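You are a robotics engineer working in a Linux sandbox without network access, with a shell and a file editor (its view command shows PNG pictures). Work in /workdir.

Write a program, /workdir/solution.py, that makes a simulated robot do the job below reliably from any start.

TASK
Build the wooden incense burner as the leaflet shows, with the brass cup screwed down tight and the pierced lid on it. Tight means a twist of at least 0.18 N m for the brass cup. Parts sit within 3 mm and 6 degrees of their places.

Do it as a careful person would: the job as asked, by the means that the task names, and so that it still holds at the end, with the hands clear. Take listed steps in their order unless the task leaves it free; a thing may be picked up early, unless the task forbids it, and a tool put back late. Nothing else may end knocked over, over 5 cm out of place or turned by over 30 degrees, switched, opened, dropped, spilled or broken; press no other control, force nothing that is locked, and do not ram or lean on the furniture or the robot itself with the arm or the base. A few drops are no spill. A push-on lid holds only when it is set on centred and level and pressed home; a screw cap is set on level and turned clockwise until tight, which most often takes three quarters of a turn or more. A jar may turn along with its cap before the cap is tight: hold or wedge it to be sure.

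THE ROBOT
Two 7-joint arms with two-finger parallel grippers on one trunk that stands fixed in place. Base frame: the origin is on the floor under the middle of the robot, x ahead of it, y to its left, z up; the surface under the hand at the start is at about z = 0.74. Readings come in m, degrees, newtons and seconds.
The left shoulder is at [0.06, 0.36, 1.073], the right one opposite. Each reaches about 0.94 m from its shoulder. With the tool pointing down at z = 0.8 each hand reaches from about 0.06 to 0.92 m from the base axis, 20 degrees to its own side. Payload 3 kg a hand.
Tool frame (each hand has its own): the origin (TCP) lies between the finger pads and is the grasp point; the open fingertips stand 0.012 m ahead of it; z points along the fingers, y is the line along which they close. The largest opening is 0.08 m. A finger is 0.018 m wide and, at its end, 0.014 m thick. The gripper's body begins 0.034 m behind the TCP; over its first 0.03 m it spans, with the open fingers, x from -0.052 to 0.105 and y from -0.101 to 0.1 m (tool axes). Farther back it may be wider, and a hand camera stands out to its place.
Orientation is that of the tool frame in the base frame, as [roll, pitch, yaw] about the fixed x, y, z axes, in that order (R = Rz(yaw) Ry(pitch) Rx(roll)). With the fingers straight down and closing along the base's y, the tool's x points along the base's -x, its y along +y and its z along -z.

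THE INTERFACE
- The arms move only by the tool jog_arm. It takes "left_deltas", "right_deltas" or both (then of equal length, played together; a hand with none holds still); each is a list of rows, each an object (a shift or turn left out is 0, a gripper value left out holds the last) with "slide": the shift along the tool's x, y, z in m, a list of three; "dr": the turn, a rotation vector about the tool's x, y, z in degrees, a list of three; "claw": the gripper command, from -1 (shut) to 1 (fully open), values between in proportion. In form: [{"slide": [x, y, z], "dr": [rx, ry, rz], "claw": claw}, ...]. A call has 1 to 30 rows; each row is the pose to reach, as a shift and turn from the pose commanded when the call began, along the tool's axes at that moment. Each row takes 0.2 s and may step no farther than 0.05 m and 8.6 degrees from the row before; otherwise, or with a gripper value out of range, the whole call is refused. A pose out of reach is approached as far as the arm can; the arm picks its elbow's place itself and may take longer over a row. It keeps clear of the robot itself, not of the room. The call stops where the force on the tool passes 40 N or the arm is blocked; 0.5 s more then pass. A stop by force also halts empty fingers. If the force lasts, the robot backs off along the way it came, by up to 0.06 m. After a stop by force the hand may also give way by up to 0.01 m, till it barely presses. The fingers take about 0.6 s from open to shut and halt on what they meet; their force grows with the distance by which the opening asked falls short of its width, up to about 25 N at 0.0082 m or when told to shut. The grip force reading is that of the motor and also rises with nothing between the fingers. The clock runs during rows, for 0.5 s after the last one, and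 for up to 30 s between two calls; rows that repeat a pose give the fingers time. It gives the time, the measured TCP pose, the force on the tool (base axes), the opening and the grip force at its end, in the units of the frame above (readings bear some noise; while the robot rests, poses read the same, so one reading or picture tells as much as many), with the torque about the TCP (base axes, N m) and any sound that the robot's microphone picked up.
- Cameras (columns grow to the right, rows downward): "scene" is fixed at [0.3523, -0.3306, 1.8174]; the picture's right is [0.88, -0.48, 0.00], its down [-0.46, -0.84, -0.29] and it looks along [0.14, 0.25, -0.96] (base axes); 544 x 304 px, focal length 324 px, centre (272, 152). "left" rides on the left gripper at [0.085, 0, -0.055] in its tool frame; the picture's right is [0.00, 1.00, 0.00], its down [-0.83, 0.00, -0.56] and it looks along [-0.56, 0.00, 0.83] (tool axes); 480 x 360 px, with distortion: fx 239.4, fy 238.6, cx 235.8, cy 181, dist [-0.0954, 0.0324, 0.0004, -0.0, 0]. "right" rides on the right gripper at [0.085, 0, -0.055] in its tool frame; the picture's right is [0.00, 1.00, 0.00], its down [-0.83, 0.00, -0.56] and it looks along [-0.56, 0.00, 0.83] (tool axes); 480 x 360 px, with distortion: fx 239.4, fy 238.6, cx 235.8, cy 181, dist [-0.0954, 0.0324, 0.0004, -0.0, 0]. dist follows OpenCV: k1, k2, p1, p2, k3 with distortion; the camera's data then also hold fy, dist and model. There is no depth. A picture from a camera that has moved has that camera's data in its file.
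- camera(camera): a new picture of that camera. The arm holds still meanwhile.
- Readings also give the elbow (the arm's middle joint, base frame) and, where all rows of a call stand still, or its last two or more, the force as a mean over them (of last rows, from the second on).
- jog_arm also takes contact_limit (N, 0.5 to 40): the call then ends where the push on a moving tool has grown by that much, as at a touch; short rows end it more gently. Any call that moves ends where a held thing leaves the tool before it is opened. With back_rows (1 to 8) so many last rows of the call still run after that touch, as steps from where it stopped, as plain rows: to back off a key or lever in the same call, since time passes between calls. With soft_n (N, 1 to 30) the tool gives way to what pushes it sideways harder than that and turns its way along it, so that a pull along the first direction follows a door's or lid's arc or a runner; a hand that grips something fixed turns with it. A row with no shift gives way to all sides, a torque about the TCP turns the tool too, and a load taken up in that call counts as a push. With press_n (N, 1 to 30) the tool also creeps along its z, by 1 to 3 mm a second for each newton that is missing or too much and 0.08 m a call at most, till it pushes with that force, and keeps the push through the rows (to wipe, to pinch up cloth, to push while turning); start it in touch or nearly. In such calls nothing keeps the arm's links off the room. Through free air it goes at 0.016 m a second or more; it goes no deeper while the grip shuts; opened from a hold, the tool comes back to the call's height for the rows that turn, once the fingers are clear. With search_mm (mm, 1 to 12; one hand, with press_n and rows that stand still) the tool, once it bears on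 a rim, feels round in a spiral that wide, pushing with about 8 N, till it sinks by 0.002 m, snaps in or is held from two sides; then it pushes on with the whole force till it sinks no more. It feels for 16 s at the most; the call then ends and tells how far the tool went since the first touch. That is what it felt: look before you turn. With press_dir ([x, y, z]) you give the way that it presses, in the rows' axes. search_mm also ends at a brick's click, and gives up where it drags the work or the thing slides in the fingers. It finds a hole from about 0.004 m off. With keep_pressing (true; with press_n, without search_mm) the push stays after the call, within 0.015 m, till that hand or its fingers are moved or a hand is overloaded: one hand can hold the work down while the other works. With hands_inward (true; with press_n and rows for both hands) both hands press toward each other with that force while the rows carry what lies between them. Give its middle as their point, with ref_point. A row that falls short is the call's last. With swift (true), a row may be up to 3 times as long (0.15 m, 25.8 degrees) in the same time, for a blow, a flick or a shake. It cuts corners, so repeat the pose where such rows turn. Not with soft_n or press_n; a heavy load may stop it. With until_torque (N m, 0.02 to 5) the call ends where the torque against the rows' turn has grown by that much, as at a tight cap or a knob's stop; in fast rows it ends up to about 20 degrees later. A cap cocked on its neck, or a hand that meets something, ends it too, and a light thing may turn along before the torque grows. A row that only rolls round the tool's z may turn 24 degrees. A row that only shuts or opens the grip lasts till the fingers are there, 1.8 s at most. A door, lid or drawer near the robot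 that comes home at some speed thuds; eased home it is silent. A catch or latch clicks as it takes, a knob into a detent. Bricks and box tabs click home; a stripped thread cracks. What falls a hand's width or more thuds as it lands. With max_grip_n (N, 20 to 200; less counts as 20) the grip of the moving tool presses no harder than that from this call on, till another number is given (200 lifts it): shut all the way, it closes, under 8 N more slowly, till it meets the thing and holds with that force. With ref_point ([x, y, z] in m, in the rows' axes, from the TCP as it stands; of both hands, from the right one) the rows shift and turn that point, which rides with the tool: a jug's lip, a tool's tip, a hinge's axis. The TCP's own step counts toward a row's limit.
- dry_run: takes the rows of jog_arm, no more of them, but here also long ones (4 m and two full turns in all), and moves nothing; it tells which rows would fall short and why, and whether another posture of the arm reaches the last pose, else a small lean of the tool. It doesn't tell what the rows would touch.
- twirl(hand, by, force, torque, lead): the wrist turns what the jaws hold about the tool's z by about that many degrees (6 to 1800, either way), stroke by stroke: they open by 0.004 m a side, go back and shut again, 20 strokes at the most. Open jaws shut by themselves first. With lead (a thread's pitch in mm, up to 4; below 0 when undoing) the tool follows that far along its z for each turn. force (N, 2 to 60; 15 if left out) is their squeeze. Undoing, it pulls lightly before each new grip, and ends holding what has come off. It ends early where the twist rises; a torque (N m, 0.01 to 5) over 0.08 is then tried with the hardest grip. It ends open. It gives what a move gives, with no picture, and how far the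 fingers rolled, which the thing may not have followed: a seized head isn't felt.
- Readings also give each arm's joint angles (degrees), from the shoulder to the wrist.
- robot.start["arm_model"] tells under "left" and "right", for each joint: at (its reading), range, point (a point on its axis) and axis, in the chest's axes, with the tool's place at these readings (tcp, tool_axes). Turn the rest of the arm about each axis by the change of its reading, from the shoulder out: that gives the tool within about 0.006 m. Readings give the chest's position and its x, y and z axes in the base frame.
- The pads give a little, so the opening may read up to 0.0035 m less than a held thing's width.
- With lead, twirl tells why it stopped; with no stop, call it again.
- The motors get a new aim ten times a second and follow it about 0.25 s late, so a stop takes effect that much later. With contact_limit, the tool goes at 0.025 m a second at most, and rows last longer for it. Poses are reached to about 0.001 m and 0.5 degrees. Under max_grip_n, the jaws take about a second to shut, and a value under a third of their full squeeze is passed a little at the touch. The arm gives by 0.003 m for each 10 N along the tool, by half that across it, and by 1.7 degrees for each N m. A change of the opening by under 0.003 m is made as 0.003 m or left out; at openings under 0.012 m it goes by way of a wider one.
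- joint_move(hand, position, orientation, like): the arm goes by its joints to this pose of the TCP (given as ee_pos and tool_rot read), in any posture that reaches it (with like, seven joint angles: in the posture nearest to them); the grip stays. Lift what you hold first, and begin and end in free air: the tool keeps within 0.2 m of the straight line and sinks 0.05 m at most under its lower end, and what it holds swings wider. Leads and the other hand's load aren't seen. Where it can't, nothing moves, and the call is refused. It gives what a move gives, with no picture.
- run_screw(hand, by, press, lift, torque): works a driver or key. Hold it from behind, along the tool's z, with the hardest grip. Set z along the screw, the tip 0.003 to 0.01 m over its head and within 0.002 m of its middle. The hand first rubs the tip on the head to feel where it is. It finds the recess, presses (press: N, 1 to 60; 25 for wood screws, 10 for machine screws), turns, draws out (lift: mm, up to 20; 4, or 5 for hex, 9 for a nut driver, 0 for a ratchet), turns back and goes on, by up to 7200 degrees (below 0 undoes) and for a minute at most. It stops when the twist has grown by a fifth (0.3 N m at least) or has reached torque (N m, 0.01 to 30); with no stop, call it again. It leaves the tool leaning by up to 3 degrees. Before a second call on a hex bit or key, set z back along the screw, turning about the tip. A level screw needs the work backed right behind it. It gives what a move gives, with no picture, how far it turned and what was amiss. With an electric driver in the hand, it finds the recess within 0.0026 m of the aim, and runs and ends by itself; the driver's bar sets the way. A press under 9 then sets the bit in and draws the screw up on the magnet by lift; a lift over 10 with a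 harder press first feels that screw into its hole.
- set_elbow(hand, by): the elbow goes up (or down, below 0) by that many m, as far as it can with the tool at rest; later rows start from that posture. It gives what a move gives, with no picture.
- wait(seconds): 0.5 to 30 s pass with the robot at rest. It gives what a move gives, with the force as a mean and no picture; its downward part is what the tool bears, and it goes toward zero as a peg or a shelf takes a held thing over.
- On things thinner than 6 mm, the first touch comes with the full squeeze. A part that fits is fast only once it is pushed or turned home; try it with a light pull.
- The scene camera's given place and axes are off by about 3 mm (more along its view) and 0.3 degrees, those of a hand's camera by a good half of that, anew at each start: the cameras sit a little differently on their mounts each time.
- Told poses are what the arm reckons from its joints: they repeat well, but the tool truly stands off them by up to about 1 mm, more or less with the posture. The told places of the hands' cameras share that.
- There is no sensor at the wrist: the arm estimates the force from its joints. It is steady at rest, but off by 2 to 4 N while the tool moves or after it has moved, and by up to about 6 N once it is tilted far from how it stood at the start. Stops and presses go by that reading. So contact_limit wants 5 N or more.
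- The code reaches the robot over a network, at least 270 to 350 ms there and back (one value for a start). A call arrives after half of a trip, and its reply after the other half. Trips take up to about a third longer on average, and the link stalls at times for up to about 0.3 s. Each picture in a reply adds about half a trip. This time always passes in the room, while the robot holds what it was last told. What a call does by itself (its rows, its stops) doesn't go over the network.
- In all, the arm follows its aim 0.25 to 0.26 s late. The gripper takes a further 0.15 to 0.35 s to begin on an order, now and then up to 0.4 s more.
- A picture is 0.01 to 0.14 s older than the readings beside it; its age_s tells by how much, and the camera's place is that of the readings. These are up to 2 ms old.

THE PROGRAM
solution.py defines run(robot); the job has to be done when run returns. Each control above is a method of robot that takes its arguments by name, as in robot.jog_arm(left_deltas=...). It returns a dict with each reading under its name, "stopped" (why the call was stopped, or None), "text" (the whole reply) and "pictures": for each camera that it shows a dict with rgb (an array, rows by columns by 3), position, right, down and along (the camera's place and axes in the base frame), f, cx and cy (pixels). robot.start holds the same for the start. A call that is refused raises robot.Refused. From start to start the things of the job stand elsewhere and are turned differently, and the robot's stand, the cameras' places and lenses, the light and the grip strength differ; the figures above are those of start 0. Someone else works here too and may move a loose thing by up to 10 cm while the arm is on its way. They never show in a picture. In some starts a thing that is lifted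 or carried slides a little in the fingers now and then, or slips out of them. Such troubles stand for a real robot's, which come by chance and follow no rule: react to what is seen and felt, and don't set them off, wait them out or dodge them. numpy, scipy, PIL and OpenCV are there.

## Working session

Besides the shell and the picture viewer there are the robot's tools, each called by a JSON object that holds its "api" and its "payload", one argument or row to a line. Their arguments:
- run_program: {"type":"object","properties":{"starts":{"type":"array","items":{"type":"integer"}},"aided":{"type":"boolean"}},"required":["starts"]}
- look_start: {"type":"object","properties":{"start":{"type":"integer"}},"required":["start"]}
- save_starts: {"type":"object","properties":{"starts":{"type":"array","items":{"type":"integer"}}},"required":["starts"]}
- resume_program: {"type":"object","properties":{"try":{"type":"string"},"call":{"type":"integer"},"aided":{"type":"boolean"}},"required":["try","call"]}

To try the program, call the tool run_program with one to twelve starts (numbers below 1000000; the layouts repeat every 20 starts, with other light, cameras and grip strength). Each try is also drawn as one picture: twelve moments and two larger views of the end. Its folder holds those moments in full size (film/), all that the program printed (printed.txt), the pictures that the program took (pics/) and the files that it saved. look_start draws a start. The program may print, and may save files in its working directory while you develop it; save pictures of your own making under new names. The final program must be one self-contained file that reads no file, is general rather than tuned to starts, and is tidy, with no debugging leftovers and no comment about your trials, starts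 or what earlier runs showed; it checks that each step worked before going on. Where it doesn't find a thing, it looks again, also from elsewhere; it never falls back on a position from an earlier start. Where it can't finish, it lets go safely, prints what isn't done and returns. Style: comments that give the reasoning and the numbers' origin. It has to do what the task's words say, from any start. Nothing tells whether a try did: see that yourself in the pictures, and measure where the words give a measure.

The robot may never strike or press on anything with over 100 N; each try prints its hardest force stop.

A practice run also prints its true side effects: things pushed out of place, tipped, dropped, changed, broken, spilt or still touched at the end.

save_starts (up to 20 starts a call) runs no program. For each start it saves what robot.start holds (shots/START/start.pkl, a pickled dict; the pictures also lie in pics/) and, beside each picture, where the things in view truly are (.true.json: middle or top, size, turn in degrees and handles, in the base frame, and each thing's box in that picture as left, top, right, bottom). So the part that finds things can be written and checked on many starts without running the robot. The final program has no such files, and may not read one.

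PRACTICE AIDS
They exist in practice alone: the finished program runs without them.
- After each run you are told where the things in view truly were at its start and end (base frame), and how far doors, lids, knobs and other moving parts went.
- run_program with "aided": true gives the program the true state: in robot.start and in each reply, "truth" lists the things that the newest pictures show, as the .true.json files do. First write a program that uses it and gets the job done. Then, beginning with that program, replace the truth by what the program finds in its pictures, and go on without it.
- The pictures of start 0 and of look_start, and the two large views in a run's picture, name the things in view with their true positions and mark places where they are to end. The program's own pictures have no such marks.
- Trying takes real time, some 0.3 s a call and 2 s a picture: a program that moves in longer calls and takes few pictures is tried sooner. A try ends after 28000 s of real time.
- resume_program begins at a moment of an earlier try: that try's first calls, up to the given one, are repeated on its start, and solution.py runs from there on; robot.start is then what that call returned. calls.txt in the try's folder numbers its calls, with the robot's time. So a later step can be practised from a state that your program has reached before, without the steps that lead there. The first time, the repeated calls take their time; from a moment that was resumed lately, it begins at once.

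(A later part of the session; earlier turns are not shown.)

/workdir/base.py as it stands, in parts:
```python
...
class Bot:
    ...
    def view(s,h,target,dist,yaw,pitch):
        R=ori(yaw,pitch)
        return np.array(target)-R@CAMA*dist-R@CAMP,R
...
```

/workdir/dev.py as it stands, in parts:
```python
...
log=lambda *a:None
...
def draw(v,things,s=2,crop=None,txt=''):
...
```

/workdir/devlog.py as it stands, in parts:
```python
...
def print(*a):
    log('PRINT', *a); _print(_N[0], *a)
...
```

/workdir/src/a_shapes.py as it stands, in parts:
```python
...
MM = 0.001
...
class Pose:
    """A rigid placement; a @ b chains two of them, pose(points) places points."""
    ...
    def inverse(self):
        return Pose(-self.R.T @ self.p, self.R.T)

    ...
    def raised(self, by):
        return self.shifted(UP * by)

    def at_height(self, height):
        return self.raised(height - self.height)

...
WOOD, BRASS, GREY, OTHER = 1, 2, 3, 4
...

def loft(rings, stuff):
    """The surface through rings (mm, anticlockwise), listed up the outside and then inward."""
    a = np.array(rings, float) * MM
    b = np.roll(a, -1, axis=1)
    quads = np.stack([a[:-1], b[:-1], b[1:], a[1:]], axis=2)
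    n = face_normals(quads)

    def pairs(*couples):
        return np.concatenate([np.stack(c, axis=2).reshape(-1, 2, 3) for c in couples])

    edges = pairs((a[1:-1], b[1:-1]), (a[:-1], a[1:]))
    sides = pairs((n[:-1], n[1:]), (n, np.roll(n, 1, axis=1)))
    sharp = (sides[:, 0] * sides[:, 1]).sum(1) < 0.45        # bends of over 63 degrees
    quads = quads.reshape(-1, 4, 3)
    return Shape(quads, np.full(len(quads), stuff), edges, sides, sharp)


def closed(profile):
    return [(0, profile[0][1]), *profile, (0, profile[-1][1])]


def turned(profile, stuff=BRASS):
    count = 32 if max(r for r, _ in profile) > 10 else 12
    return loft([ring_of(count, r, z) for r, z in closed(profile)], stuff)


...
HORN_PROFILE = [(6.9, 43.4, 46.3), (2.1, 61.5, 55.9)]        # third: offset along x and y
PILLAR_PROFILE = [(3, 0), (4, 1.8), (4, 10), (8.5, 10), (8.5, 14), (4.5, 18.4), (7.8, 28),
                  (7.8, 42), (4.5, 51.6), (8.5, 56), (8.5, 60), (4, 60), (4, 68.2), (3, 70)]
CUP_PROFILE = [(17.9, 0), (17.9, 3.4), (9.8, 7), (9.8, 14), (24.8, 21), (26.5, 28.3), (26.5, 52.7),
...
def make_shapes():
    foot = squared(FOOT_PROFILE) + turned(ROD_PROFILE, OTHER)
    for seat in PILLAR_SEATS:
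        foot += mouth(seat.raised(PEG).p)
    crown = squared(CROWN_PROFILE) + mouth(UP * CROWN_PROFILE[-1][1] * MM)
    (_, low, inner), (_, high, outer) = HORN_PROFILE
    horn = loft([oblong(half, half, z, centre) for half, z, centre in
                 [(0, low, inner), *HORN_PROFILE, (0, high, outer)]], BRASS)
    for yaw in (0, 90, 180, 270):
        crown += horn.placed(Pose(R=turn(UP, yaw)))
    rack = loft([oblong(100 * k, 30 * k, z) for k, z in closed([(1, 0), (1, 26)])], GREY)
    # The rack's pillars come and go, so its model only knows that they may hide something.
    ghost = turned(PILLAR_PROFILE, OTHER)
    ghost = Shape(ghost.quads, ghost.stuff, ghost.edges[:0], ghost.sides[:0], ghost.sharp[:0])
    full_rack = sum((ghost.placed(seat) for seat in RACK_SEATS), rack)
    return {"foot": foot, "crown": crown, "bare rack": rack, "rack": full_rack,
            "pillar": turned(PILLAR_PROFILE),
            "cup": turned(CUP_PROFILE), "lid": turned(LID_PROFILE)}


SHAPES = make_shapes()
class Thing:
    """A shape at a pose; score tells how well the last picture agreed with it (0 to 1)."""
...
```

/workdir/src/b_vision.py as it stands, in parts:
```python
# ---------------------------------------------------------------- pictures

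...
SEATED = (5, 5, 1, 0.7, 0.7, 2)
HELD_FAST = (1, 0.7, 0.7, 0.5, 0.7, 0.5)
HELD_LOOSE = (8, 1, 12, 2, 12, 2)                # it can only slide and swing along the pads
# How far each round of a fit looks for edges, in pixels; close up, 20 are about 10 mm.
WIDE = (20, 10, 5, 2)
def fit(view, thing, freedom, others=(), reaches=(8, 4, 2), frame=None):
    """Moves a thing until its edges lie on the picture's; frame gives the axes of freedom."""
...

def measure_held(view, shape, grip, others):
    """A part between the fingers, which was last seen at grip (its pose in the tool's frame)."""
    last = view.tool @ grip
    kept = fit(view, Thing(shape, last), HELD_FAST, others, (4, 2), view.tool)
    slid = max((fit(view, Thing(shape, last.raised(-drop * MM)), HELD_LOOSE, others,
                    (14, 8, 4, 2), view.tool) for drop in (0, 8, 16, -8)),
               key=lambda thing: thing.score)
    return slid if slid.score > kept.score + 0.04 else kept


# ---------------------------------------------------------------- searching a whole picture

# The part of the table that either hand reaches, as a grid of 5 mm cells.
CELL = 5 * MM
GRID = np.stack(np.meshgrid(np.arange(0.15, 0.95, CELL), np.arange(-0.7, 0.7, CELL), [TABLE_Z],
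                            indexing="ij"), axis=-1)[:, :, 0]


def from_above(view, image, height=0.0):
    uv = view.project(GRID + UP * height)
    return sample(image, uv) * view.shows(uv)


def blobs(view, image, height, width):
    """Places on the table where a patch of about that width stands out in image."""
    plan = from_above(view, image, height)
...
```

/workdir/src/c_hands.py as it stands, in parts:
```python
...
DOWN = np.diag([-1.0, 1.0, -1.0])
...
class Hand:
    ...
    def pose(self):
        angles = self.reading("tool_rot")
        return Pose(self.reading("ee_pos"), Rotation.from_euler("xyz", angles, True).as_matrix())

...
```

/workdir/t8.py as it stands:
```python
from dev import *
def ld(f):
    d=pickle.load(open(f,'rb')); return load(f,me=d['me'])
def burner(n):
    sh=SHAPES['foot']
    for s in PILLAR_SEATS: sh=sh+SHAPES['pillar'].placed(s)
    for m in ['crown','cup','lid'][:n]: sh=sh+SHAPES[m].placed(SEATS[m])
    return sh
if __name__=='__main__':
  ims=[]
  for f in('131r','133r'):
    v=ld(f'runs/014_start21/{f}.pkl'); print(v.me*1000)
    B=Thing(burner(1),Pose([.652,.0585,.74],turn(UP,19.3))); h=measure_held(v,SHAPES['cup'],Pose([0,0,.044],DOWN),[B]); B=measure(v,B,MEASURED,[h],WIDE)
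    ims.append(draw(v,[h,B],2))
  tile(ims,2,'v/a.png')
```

{"api": "resume_program", "payload": {
  "try": "018_start45",
  "call": 269,
  "aided": true
}}

```text
start 45: the program ran to its end; ended at 481 s after 6 calls; force stops 0; side effects: none; picture: runs/026_start45/film.png
truly, at the start (base frame, m): burner foot middle [0.52, 0.033, 0.806], turned 152.0 degrees; brass pillar middle [0.66, 0.332, 0.791], turned -94.0 degrees; brass pillar middle [0.656, 0.286, 0.791], turned -94.0 degrees; brass pillar middle [0.653, 0.24, 0.791], turned -94.0 degrees; brass pillar middle [0.65, 0.194, 0.791], turned -94.0 degrees; burner crown middle [0.636, -0.223, 0.77], turned 86.0 degrees; pierced lid middle [0.66, -0.098, 0.766], turned 96.0 degrees; brass cup middle [0.649, 0.042, 0.766], turned 94.0 degrees; pillar rack middle [0.655, 0.263, 0.753], turned -94.0 degrees; leaflet middle [0.837, 0.129, 0.873], turned -97.0 degrees
truly, at the end (base frame, m): burner foot middle [0.523, 0.031, 0.806], turned 147.0 degrees; brass pillar middle [0.515, 0.07, 0.821], turned -110.0 degrees; brass pillar middle [0.485, 0.023, 0.821], turned 160.0 degrees; brass pillar middle [0.562, 0.04, 0.821], turned -109.0 degrees; brass pillar middle [0.532, -0.007, 0.821], turned -110.0 degrees; burner crown middle [0.523, 0.032, 0.876], turned 148.0 degrees; pierced lid middle [0.524, 0.032, 0.932], turned 135.0 degrees; brass cup middle [0.523, 0.031, 0.887], turned 158.0 degrees; pillar rack middle [0.655, 0.263, 0.753], turned -94.0 degrees; leaflet middle [0.837, 0.129, 0.873], turned -97.0 degrees
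0 start 471.9 [0.5238, 0.0324, 0.9854] [-180.0, -0.6, -100.5] F [0.3, -1.9, -2.2] [0.19, 0.0, -0.21] w 0.0252 0.1 []
0 [('pierced lid', [0.524, 0.032, 0.932], [0.906, 0.959])]
0 press 478.4 [0.5246, 0.0334, 0.9708] [-179.8, -0.4, -100.5] F [0.3, -1.9, 3.7] [0.01, 0.0, -0.08] w 0.0 18.8 ['stopped in row 17 (right hand): the force on the tool changed by as much as was asked; the']
0 [('pierced lid', [0.524, 0.032, 0.932], [0.906, 0.959])]
0 up 480.0 [0.5239, 0.0325, 0.9998] [-179.8, -0.4, -100.5] F [0.4, -0.7, 0.3] [-0.12, 0.24, 0.02] w 0.0 19.0 []
0 [('pierced lid', [0.524, 0.032, 0.932], [0.906, 0.959])]
```

```bash
cd /workdir; awk '$1>=33 && $1<=66' runs/018_start40/log.txt | grep -v " table " | cut -c1-130; awk '$1>=110 && $1<=130' runs/018_start44/log.txt | sed -E 's/(burner|rack|cup|lid)\([^)]*\)s[0-9.]+/\1*/g' | cut -c1-150
```

```text
34 choose -8.4 2 (507.8 143.7 811.6 y-69.2 t0.3) 9
39 close pillar (507.5 143.5 756.3 y56.7 t0.1)s0.71
42 grip pillar 0.0159
44 choose -6.5 25 (561.1 -123.9 843.0 y-64.5 t0.1) 6
46 held pillar (561.1 -123.5 895.1 y-64.8 t1.2)s0.57 (0.4 0.4 56.4 y-0.0 t1.0)
48 held pillar (560.4 -122.5 800.2 y-64.8 t0.9)s0.58 (0.6 0.5 56.2 y0.0 t1.7)
48 compare (531.4 -95.3 740.0 y2.6 t0.3)s0.64 off [-0.3 -0.2 14.4]
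49 push [0.0, 1.6, 7.7] None
50 held pillar (562.3 -125.5 785.3 y-64.3 t0.9)s0.59 (-2.5 0.4 57.0 y-0.6 t0.3)
50 compare (531.7 -95.4 740.1 y2.7 t0.4)s0.66 off [ 1.2 -3.1 -0.6]
50 PRINT Trying again: the pillar didn't go home.
52 choose -6.2 24 (559.8 -120.7 842.9 y-64.8 t0.5) 5
54 held pillar (560.4 -121.2 895.6 y-64.9 t1.3)s0.58 (-1.2 0.6 56.5 y0.0 t1.0)
56 held pillar (559.7 -121.4 799.8 y-64.3 t1.1)s0.57 (-0.5 0.3 56.1 y0.0 t1.6)
56 compare (531.4 -95.4 740.2 y2.7 t0.4)s0.66 off [-1.1  1.  13.9]
58 held pillar (559.8 -122.3 800.4 y-64.5 t0.9)s0.56 (-0.0 0.5 56.6 y0.1 t1.9)
58 compare (531.4 -95.3 740.0 y2.7 t0.4)s0.67 off [-1.  -0.1 14.6]
60 held pillar (560.7 -123.5 801.1 y-64.4 t0.1)s0.53 (-0.2 0.3 56.4 y0.1 t1.7)
60 compare (531.3 -95.2 740.1 y2.6 t0.4)s0.66 off [ 0.1 -1.3 15.2]
62 held pillar (560.0 -123.1 801.1 y-64.3 t0.1)s0.57 (-0.0 0.5 56.5 y0.1 t1.7)
62 compare (531.4 -95.3 740.2 y2.7 t0.4)s0.65 off [-0.8 -0.9 15.1]
63 push [0.6, -0.2, 4.3] None
64 held pillar (560.7 -123.4 785.6 y-64.3 t0.3)s0.61 (-0.7 0.6 56.8 y0.0 t1.2)
64 compare (531.5 -95.5 740.1 y2.7 t0.4)s0.69 off [-0.1 -0.9 -0.3]
111 sits pillar (627.0 71.2 740.4 y20.9 t0.2)s0.79 (590.9 87.6 786.8 y21.0 t0.2)s0.69 off [-0.1  0.2  0.3]
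114 choose -8.4 31 (602.3 -159.4 771.0 y-263.3 t21.5) 4
116 table crown rack crown(648.7 -152.0 740.1 y-263.1 t0.1)s0.88 burner* lid cup racked []
119 close crown (647.9 -159.6 738.6 y-257.3 t0.1)s0.00
119 PRINT Trying again: the crown isn't where it was.
122 choose -9.5 33 (694.9 -146.4 772.2 y-263.2 t21.4) 4
124 table crown rack burner cup lid* racked []
124 PRINT Trying again: the crown isn't where it was.
129 table None rack burner* crown(743.1 -166.4 740.7 y5.7 t0.0)s0.69 lid* cup* racked []
130 choose -11.3 -51 (747.7 -212.7 772.7 y5.7 t21.5) 5
```

```bash
cd /workdir && export OMP_NUM_THREADS=1 OPENBLAS_NUM_THREADS=1 && cp -r src src_ctx2 && python - <<'E'
import re
p='src/a_shapes.py'; s=open(p).read()
s=s.replace('''def loft(rings, stuff):
    """The surface through rings (mm, anticlockwise), listed up the outside and then inward."""
''','''def loft(rings, stuff, bend=63):
    """The surface through rings (mm, anticlockwise), listed up the outside and then inward.

    Where two faces meet at more than bend degrees, the edge between them counts as visible.
    """
''')
s=s.replace('''< 0.45        # bends of over 63 degrees''','''< np.cos(np.radians(bend))''')
s=s.replace('''def turned(profile, stuff=BRASS):''','''def turned(profile, stuff=BRASS, bend=63):''').replace('''closed(profile)], stuff)''','''closed(profile)], stuff, bend)''')
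s=s.replace('''(8.5, 14), (4.5, 18.4), (7.8, 28),
                  (7.8, 42), (4.5, 51.6), (8.5, 56),''','''(8.5, 13), (4.5, 17), (7.8, 28),
                  (7.8, 42), (4.5, 53), (8.5, 57),''')
s=s.replace('''"pillar": turned(PILLAR_PROFILE),''','''"pillar": turned(PILLAR_PROFILE, bend=37),''')
open(p,'w').write(s)
p='src/b_vision.py'; s=open(p).read()
s=s.replace('''HELD_FAST = (1, 0.7, 0.7, 0.5, 0.7, 0.5)
HELD_LOOSE = (8, 1, 12, 2, 12, 2)                # it can only slide and swing along the pads
''','''HELD_FAST = (1, 1, 0.01, 0.7, 0.7, 0.5)
HELD_SLIDING = (0.1, 0.1, 12, 0.3, 0.3, 0.3)
HELD_LOOSE = (8, 1, 12, 2, 12, 2)                # it can only slide and swing along the pads
''')
a=s.index('def measure_held'); b=s.index('# ------',a)
s=s[:a]+'''def measure_held(view, shape, grip, others):
    """A part between the fingers, which was last seen at grip (its pose in the tool's frame).

    One picture tells a small, shiny part's distance only to 2 mm and its lean toward the
    camera to 3 degrees.  So the part keeps the height and lean with which it was picked up
    unless the picture clearly shows that it has slid down, or else that it has swung.
    """
    def best(freedom, frame, drops):
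        fits = [fit(view, Thing(shape, last.raised(-drop * MM)), freedom, others, (10, 5, 2), frame)
                for drop in drops]
        return max(fits, key=lambda thing: thing.score + 0.05 * (thing is fits[0]))

    last = view.tool @ grip
    slid = best(HELD_SLIDING, Pose(view.tool.p), (0, 6, 12, 18, 24, -6, -12))
    swung = best(HELD_LOOSE, view.tool, (0, 8, 16))
    if abs(slid.pose.height - last.height) > 2 * MM:
        last = last.at_height(slid.pose.height)
    held = fit(view, Thing(shape, last), HELD_FAST, others, (4, 2), Pose(view.tool.p))
    log('hyp', held.score, slid.score, swung.score, (slid.pose.height - (view.tool @ grip).height) / MM)  #DEV
    if shape.stuff[0] == WOOD:
        return swung if swung.score > held.score + 0.02 else held
    return swung if swung.score > held.score + 0.12 else Thing(shape, Pose(held.pose.p, last.R), held.score)


'''+s[b:]
open(p,'w').write(s)
E
cat > t13.py <<'E'
from t10 import *
import dev
H=[]
dev.log=lambda *a:H.append(a[1:])
S={}
for d in sorted(glob.glob('runs/018_start*'))[int(sys.argv[1])::2]:
    F=lambda n:glob.glob(f'{d}/{int(n):03d}?.pkl')[0]
    L=open(d+'/log.txt').read().split('\n'); grip=None
    for i,l in enumerate(L):
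        m=re.match(r'(\d+) grip (\w+)',l)
        if m: grip=None
        m=re.match(r'(\d+) held (\w+) (\([^)]*\))s\S+ \((\S+) (\S+) (\S+) y\S+ t([\d.]+)',l)
        if m and m.group(2)!='crown':
            n=m.group(2); v=ld(F(m.group(1)))
            if float(m.group(7))>10: continue
            if grip is None: grip=Pose([0,0,{'pillar':.056}.get(n,.044) if n=='pillar' else float(m.group(6))*MM],DOWN)
            h=measure_held(v,SHAPES[n],grip,[]); g=v.tool.inverse()@h.pose
            a=H[-1]; S.setdefault(n,[]).append([a[0],a[2]-a[0],a[3],g.p[0]/MM,g.p[0]/MM-float(m.group(4))])
            if abs(a[3])>2 or a[2]>a[0]+.08: print(d[9:],m.group(1),n,np.array(a),g.p/MM,'old',m.groups()[3:])
            grip=g
for n,r in S.items(): r=np.array(r); print(n,len(r),'score gain dz x x-old',np.median(r,0),np.percentile(r,[5,95],axis=0).ravel())
E
(python t13.py 0 > v/o0.txt & python t13.py 1 > v/o1.txt; wait); cat v/o0.txt v/o1.txt
```

```text
start40 18 pillar [ 0.69  0.68  0.67 -2.78] [ 0.15  0.02 58.78] old ('0.3', '0.0', '59.0', '0.8')
start44 167 cup [0.7  0.78 0.79 0.52] [-1.41 -0.22 43.69] old ('-0.5', '-0.5', '43.0', '0.1')
start46 21 pillar [0.45 0.49 0.59 1.87] [ 2.24  0.03 54.76] old ('1.9', '0.1', '55.5', '3.4')
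start46 53 pillar [  0.62   0.61   0.6  -15.34] [ 0.34 -0.31 71.34] old ('0.6', '-0.3', '70.9', '0.3')
start46 60 pillar [ 0.66  0.66  0.62 -4.41] [ 1.35 -0.47 75.74] old ('0.5', '-0.4', '77.6', '1.6')
start46 73 pillar [0.53 0.51 0.64 0.27] [ 1.11 -0.59 75.69] old ('0.6', '-0.7', '77.4', '1.4')
start46 85 pillar [0.55 0.54 0.62 2.68] [ 4.78 -0.2  72.84] old ('0.2', '-0.3', '77.6', '1.3')
start49 21 pillar [0.55 0.36 0.58 3.1 ] [ 2.78  0.04 52.82] old ('2.8', '0.0', '53.4', '2.6')
start49 46 pillar [0.52 0.44 0.51 2.11] [ 3.03  0.92 53.79] old ('2.9', '1.0', '54.2', '2.2')
start49 65 pillar [0.44 0.36 0.46 2.18] [ 2.04 -0.3  53.77] old ('2.6', '-0.3', '53.8', '2.3')
start49 109 pillar [0.44 0.45 0.54 1.06] [ 0.16  0.76 56.  ] old ('1.4', '0.9', '55.0', '1.6')
start49 111 pillar [0.37 0.31 0.48 0.78] [ 0.95  0.42 55.98] old ('2.3', '0.5', '55.0', '1.9')
start49 115 pillar [0.38 0.43 0.48 1.25] [ 1.3   0.53 55.98] old ('1.8', '0.8', '55.1', '1.7')
start49 156 cup [ 0.61  0.76  0.77 -1.1 ] [ 0.   -0.23 44.07] old ('0.0', '-0.2', '44.1', '0.1')
start52 23 pillar [0.59 0.5  0.69 0.95] [ 0.05 -0.78 55.97] old ('1.4', '-0.9', '54.7', '1.2')
start52 40 pillar [0.59 0.68 0.69 1.15] [-0.47 -0.23 56.  ] old ('0.7', '-0.2', '54.8', '0.7')
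start52 42 pillar [0.63 0.67 0.72 1.19] [-0.72  0.2  56.  ] old ('0.8', '0.1', '54.6', '0.9')
start52 44 pillar [0.63 0.61 0.73 0.91] [-0.39 -0.04 56.  ] old ('1.2', '0.0', '54.5', '1.1')
pillar 92 score gain dz x x-old [ 0.59  0.02  0.59  0.38 -0.35] [ 0.42 -0.02 -0.6  -0.73 -1.48  0.68  0.1   1.73  4.26  3.84]
cup 11 score gain dz x x-old [ 0.77  0.01  0.2  -0.45 -0.01] [ 0.65 -0.   -0.71 -1.21 -0.82  0.83  0.13  0.56  0.1   0.33]
lid 13 score gain dz x x-old [ 0.81  0.    0.07  0.72 -0.  ] [ 0.69 -0.02 -0.55 -0.29 -0.28  0.86  0.03  0.75  1.64  0.09]
start42 44 pillar [0.51 0.6  0.61 1.78] [-1.41  0.05 56.  ] old ('-0.1', '0.1', '54.8', '0.7')
start42 48 pillar [0.53 0.58 0.61 1.22] [-0.39 -0.24 56.02] old ('0.4', '-0.2', '54.7', '0.8')
start45 56 pillar [0.58 0.63 0.67 1.15] [-1.42  0.83 56.  ] old ('-0.3', '0.9', '55.1', '1.1')
start45 58 pillar [ 0.59  0.45  0.69 -0.36] [-0.46  0.3  56.02] old ('0.5', '0.5', '55.2', '1.5')
start45 75 pillar [0.57 0.63 0.67 1.44] [-0.73  0.87 55.99] old ('0.5', '0.8', '54.5', '0.9')
start45 77 pillar [0.59 0.44 0.69 0.95] [-0.97  0.67 55.98] old ('0.6', '0.7', '54.4', '1.1')
start47 67 pillar [0.54 0.56 0.63 1.43] [-0.2   0.19 56.  ] old ('1.0', '0.1', '55.0', '1.1')
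start51 77 pillar [0.62 0.63 0.64 2.24] [-0.82  0.02 53.76] old ('-1.2', '0.1', '54.5', '0.1')
start55 22 pillar [0.51 0.6  0.6  1.46] [-0.02  0.63 55.95] old ('0.9', '0.5', '55.1', '1.1')
start55 45 pillar [0.5  0.54 0.6  0.83] [ 0.27 -0.08 55.98] old ('1.3', '-0.0', '54.7', '0.7')
pillar 72 score gain dz x x-old [ 0.59  0.02  0.68 -0.18 -0.71] [ 0.51 -0.   -0.16 -1.2  -1.56  0.65  0.1   1.48  1.04 -0.26]
lid 11 score gain dz x x-old [ 0.76 -0.   -0.17  0.26  0.05] [ 0.68 -0.02 -0.49 -0.89 -0.21  0.82  0.01  0.75  0.87  0.22]
cup 10 score gain dz x x-old [ 0.75  0.    0.09 -0.29  0.02] [ 0.62 -0.   -0.65 -0.78 -0.57  0.8   0.03  0.21  0.61  0.45]
```

```bash
cd /workdir && export OMP_NUM_THREADS=1 OPENBLAS_NUM_THREADS=1 && cat > t14.py <<'E'
from t10 import *
ims=[]
for f in ('49/021l','49/111l','46/021l','45/077l','42/044l'):
    v=ld(f'runs/018_start{f}.pkl'); print(f,v.me/MM)
    h=fit(v,Thing(SHAPES['pillar'],v.tool@Pose([0,0,.056],DOWN)),(1,1,1,.01,.01,.01),[],(4,2,2),v.tool); print((v.tool.inverse()@h.pose).p/MM,h.score)
    im=draw(v,[h],4); ims.append(im[0:760,840:1100])
cv2.imwrite('v/a.png',np.hstack(ims))
E
python t14.py
```

```text
49/021l [ 0.6  0.4 -1.2]
[ 0.2   0.38 55.93] 0.42447154399891807
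49/111l [ 0.4  0.2 -0.8]
[ 1.62  0.19 54.52] 0.40389890410262114
46/021l [-0.4  0.2 -3.4]
[ 1.77  0.03 53.79] 0.5254039107945051
45/077l [ 1.8 -0.4  0.4]
[ 0.23 -0.05 54.43] 0.5444613843153581
42/044l [ 1.  -1.2 -1.4]
[-0.14 -0.08 54.31] 0.6015679365308155
```

View /workdir/v/a.png

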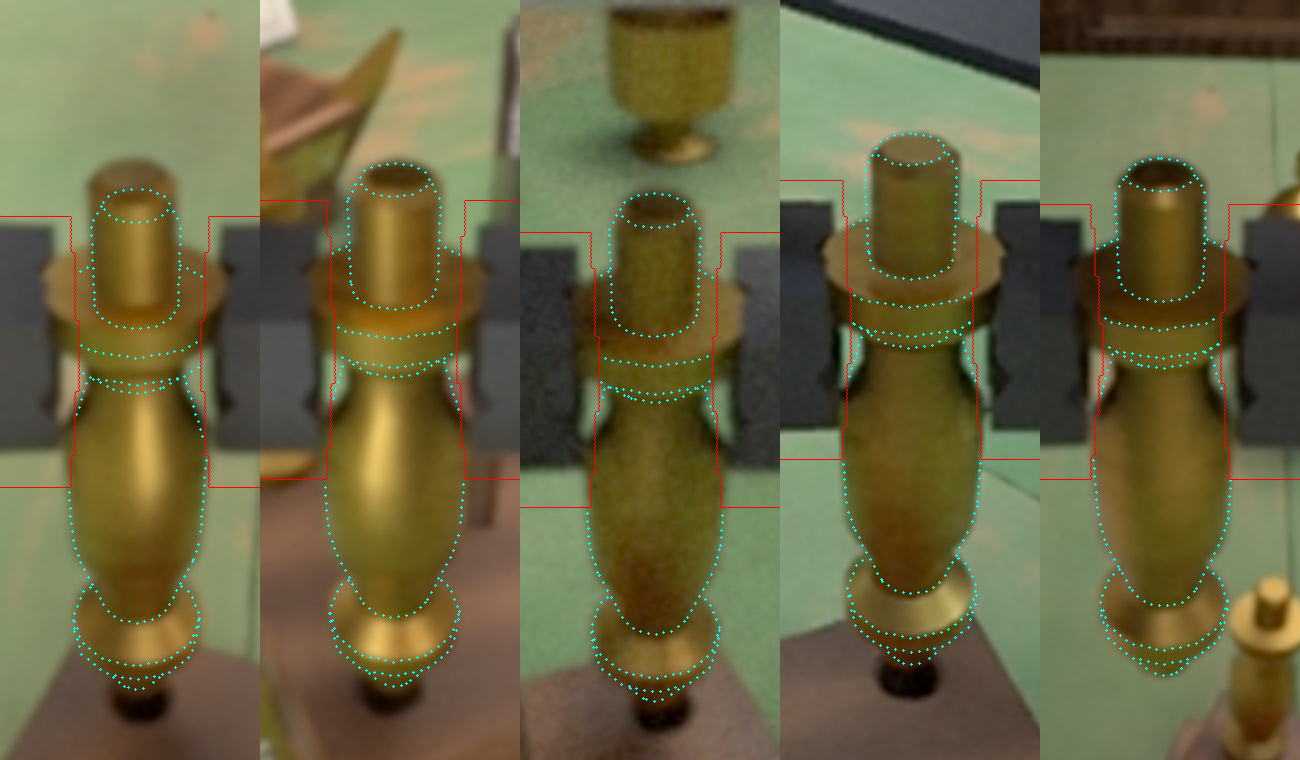

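```bash
cd /workdir && export OMP_NUM_THREADS=1 OPENBLAS_NUM_THREADS=1 && python - <<'E'
p='src/b_vision.py'; s=open(p).read()
a=s.index('HELD_FAST ='); b=s.index('# How far each round')
s=s[:a]+'''# In the tool's axes; a held part can only slide and swing along the pads.
HELD_FAST = (1, 0.7, 0.7, 0.1, 0.1, 0.1)
HELD_SLID = (3, 1, 12, 0.1, 0.1, 0.1)
HELD_SWUNG = (8, 1, 12, 2, 12, 2)
'''+s[b:]
a=s.index('def measure_held'); b=s.index('# ------',a)
s=s[:a]+'''def measure_held(view, shape, grip, others):
    """A part between the fingers, which was last seen at grip (its pose in the tool's frame)."""
    def fitted(freedom, reaches, drop=0):
        start = Thing(shape, (view.tool @ grip).raised(-drop * MM))
        return fit(view, start, freedom, others, reaches, view.tool)

    # A picture tells a small, shiny part's lean only to 3 degrees, whereas it stood exactly
    # upright when it was gripped: it takes a much better fit to believe that it has swung.
    doubt = 0.12 if shape.stuff[0] == BRASS else -0.02
    guesses = [(fitted(HELD_FAST, (4, 2)), 0)]
    guesses += [(fitted(HELD_SLID, (12, 5, 2), drop), 0.03) for drop in range(-12, 25, 6)]
    guesses += [(fitted(HELD_SWUNG, (14, 8, 4, 2), drop), doubt) for drop in (0, 8, 16)]
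    log('hyp', *[round(float(max(g[0].score for g in guesses[i:j])), 2) for i, j in ((0, 1), (1, 8), (8, 11))])  #DEV
    return max(guesses, key=lambda guess: guess[0].score - guess[1])[0]


'''+s[b:]
open(p,'w').write(s)
E
cat > t13.py <<'E'
from t10 import *
import dev
H=[]
dev.log=lambda *a:H.append(a[1:])
S={}
for d in sorted(glob.glob('runs/018_start*'))[int(sys.argv[1])::2]:
    F=lambda n:glob.glob(f'{d}/{int(n):03d}?.pkl')[0]
    L=open(d+'/log.txt').read().split('\n'); grip=None; out=d[9:]
    for i,l in enumerate(L):
        m=re.match(r'(\d+) grip (\w+)',l)
        if m: grip=None; out+=' |'
        m=re.match(r'(\d+) held (\w+) (\([^)]*\))s\S+ \((\S+) (\S+) (\S+) y\S+ t([\d.]+)',l)
        if m and m.group(2)!='crown':
            n=m.group(2); v=ld(F(m.group(1)))
            if float(m.group(7))>10: continue
            first=grip is None
            if first: grip=Pose([0,0,float(m.group(6))*MM],DOWN)
            t=time.time(); h=measure_held(v,SHAPES[n],grip,[]); g=v.tool.inverse()@h.pose; t=time.time()-t
            a=H[-1]
            if not first: S.setdefault(n,[]).append([h.score,a[2]-max(a[:2]),(g.p[0]-grip.p[0])/MM,g.p[0]/MM-float(m.group(4)),t])
            out+=' %.1f'%(g.p[0]/MM)+('!%.0f'%(180-g.tilt) if 180-g.tilt>.7 else '')
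            grip=g
    print(out)
for n,r in S.items(): r=np.array(r); print(n,len(r),'score gain dx x-old t',np.median(r,0),np.percentile(r,[0,100],axis=0).ravel())
E
(python t13.py 0 > v/o0.txt & python t13.py 1 > v/o1.txt; wait); cat v/o0.txt v/o1.txt
```

```text
start40 | -0.3 0.1 -0.4 -0.5 -0.4 -0.5 -0.4 | 0.3 0.4 0.6 -0.4 -0.5 -0.1 -0.1 0.1 -0.3 | 0.4 0.5 0.4 0.0 | 0.3 0.4 0.8 0.8 1.0 | | 0.0 -0.2 0.3 | 0.8 0.8 0.3 -0.2
start44 | 0.5 0.5 0.6 1.9 | 0.4 0.3 0.4 | | 0.4 0.6 0.6 | -0.6 -0.2 0.2 -0.0 -0.4 -0.3 -0.4 | | -0.5 -0.5 -0.5 -0.5 -0.6 | 1.3 1.5 1.8 1.5 1.3 0.3
start46 | 0.4 2.3 2.2 2.6 2.3 2.1 2.0 | 0.6 0.9 1.3 1.0 1.4 1.5 1.3 1.1 3.4 4.6 4.8 4.0 3.9 4.3 4.6 2.6
start49 | 2.4 3.0 3.5 | 2.8 3.4 3.1 3.2 | 2.4 2.4 2.8 2.8 | 1.3 2.2 2.4 2.7 | | -0.7 -0.0 -0.0 | 0.6 -0.2 -0.4
start52 | 0.7 1.0 1.2 | 0.7 0.6 1.1 | 1.2 1.1 1.4 | 0.1 0.8 1.1 | |
pillar 74 score gain dx x-old t [ 0.58  0.01  0.12 -0.03  0.07] [ 0.42 -0.04 -1.96 -0.61  0.06  0.72  0.09  2.36  4.05  0.1 ]
cup 8 score gain dx x-old t [ 0.79  0.    0.02 -0.04  0.11] [ 0.7  -0.01 -0.22 -0.1   0.11  0.8   0.01  0.63  0.1   0.12]
lid 10 score gain dx x-old t [ 0.78 -0.   -0.26 -0.03  0.07] [ 0.73 -0.03 -0.98 -0.11  0.07  0.88  0.01  0.34  0.13  0.1 ]
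start42 | 0.4 0.5 0.5 0.4 1.5 | -0.1 0.3 0.6 |
start45 | -0.5 -0.0 -0.0 -0.3 -0.5 -0.2 0.6 | -0.1 -0.0 -0.2 -0.5 0.5 | 0.4 0.4 0.4 | 0.1 0.2 0.0 0.1 -0.0 0.3 0.9 | | | 0.6 0.8 0.7 -0.8
start47 | 0.9 0.9 0.8 | 0.2 0.9 0.8 | 0.0 1.3 1.5 1.1 | 0.5 1.0 0.8 | | -0.5 -0.1 0.2 | 0.4 1.0 0.5 -0.3
start51 | 0.1 0.1 0.1 0.2 0.4 -0.0 0.5 | -0.3 0.3 -0.1 0.7 | -1.1 0.4 0.1
start55 | 1.2 1.1 1.3 1.1 1.3 | 1.4 1.2 1.1 1.3 1.8 1.6 1.7 | 2.8 3.1 2.8 | | | -0.3 0.1 -0.0 -0.1 -0.0 0.1 -0.3 | 0.3 0.7 -0.5
pillar 56 score gain dx x-old t [ 0.61  0.    0.06 -0.08  0.07] [ 0.47 -0.02 -0.43 -0.42  0.07  0.69  0.07  1.52  0.41  0.09]
lid 8 score gain dx x-old t [ 0.71  0.02 -0.3   0.18  0.07] [ 0.62 -0.01 -1.5   0.11  0.07  0.8   0.05  0.63  0.41  0.07]
cup 8 score gain dx x-old t [ 0.75  0.    0.06 -0.04  0.11] [ 0.6  -0.01 -0.39 -0.07  0.11  0.78  0.01  0.41  0.08  0.12]
```

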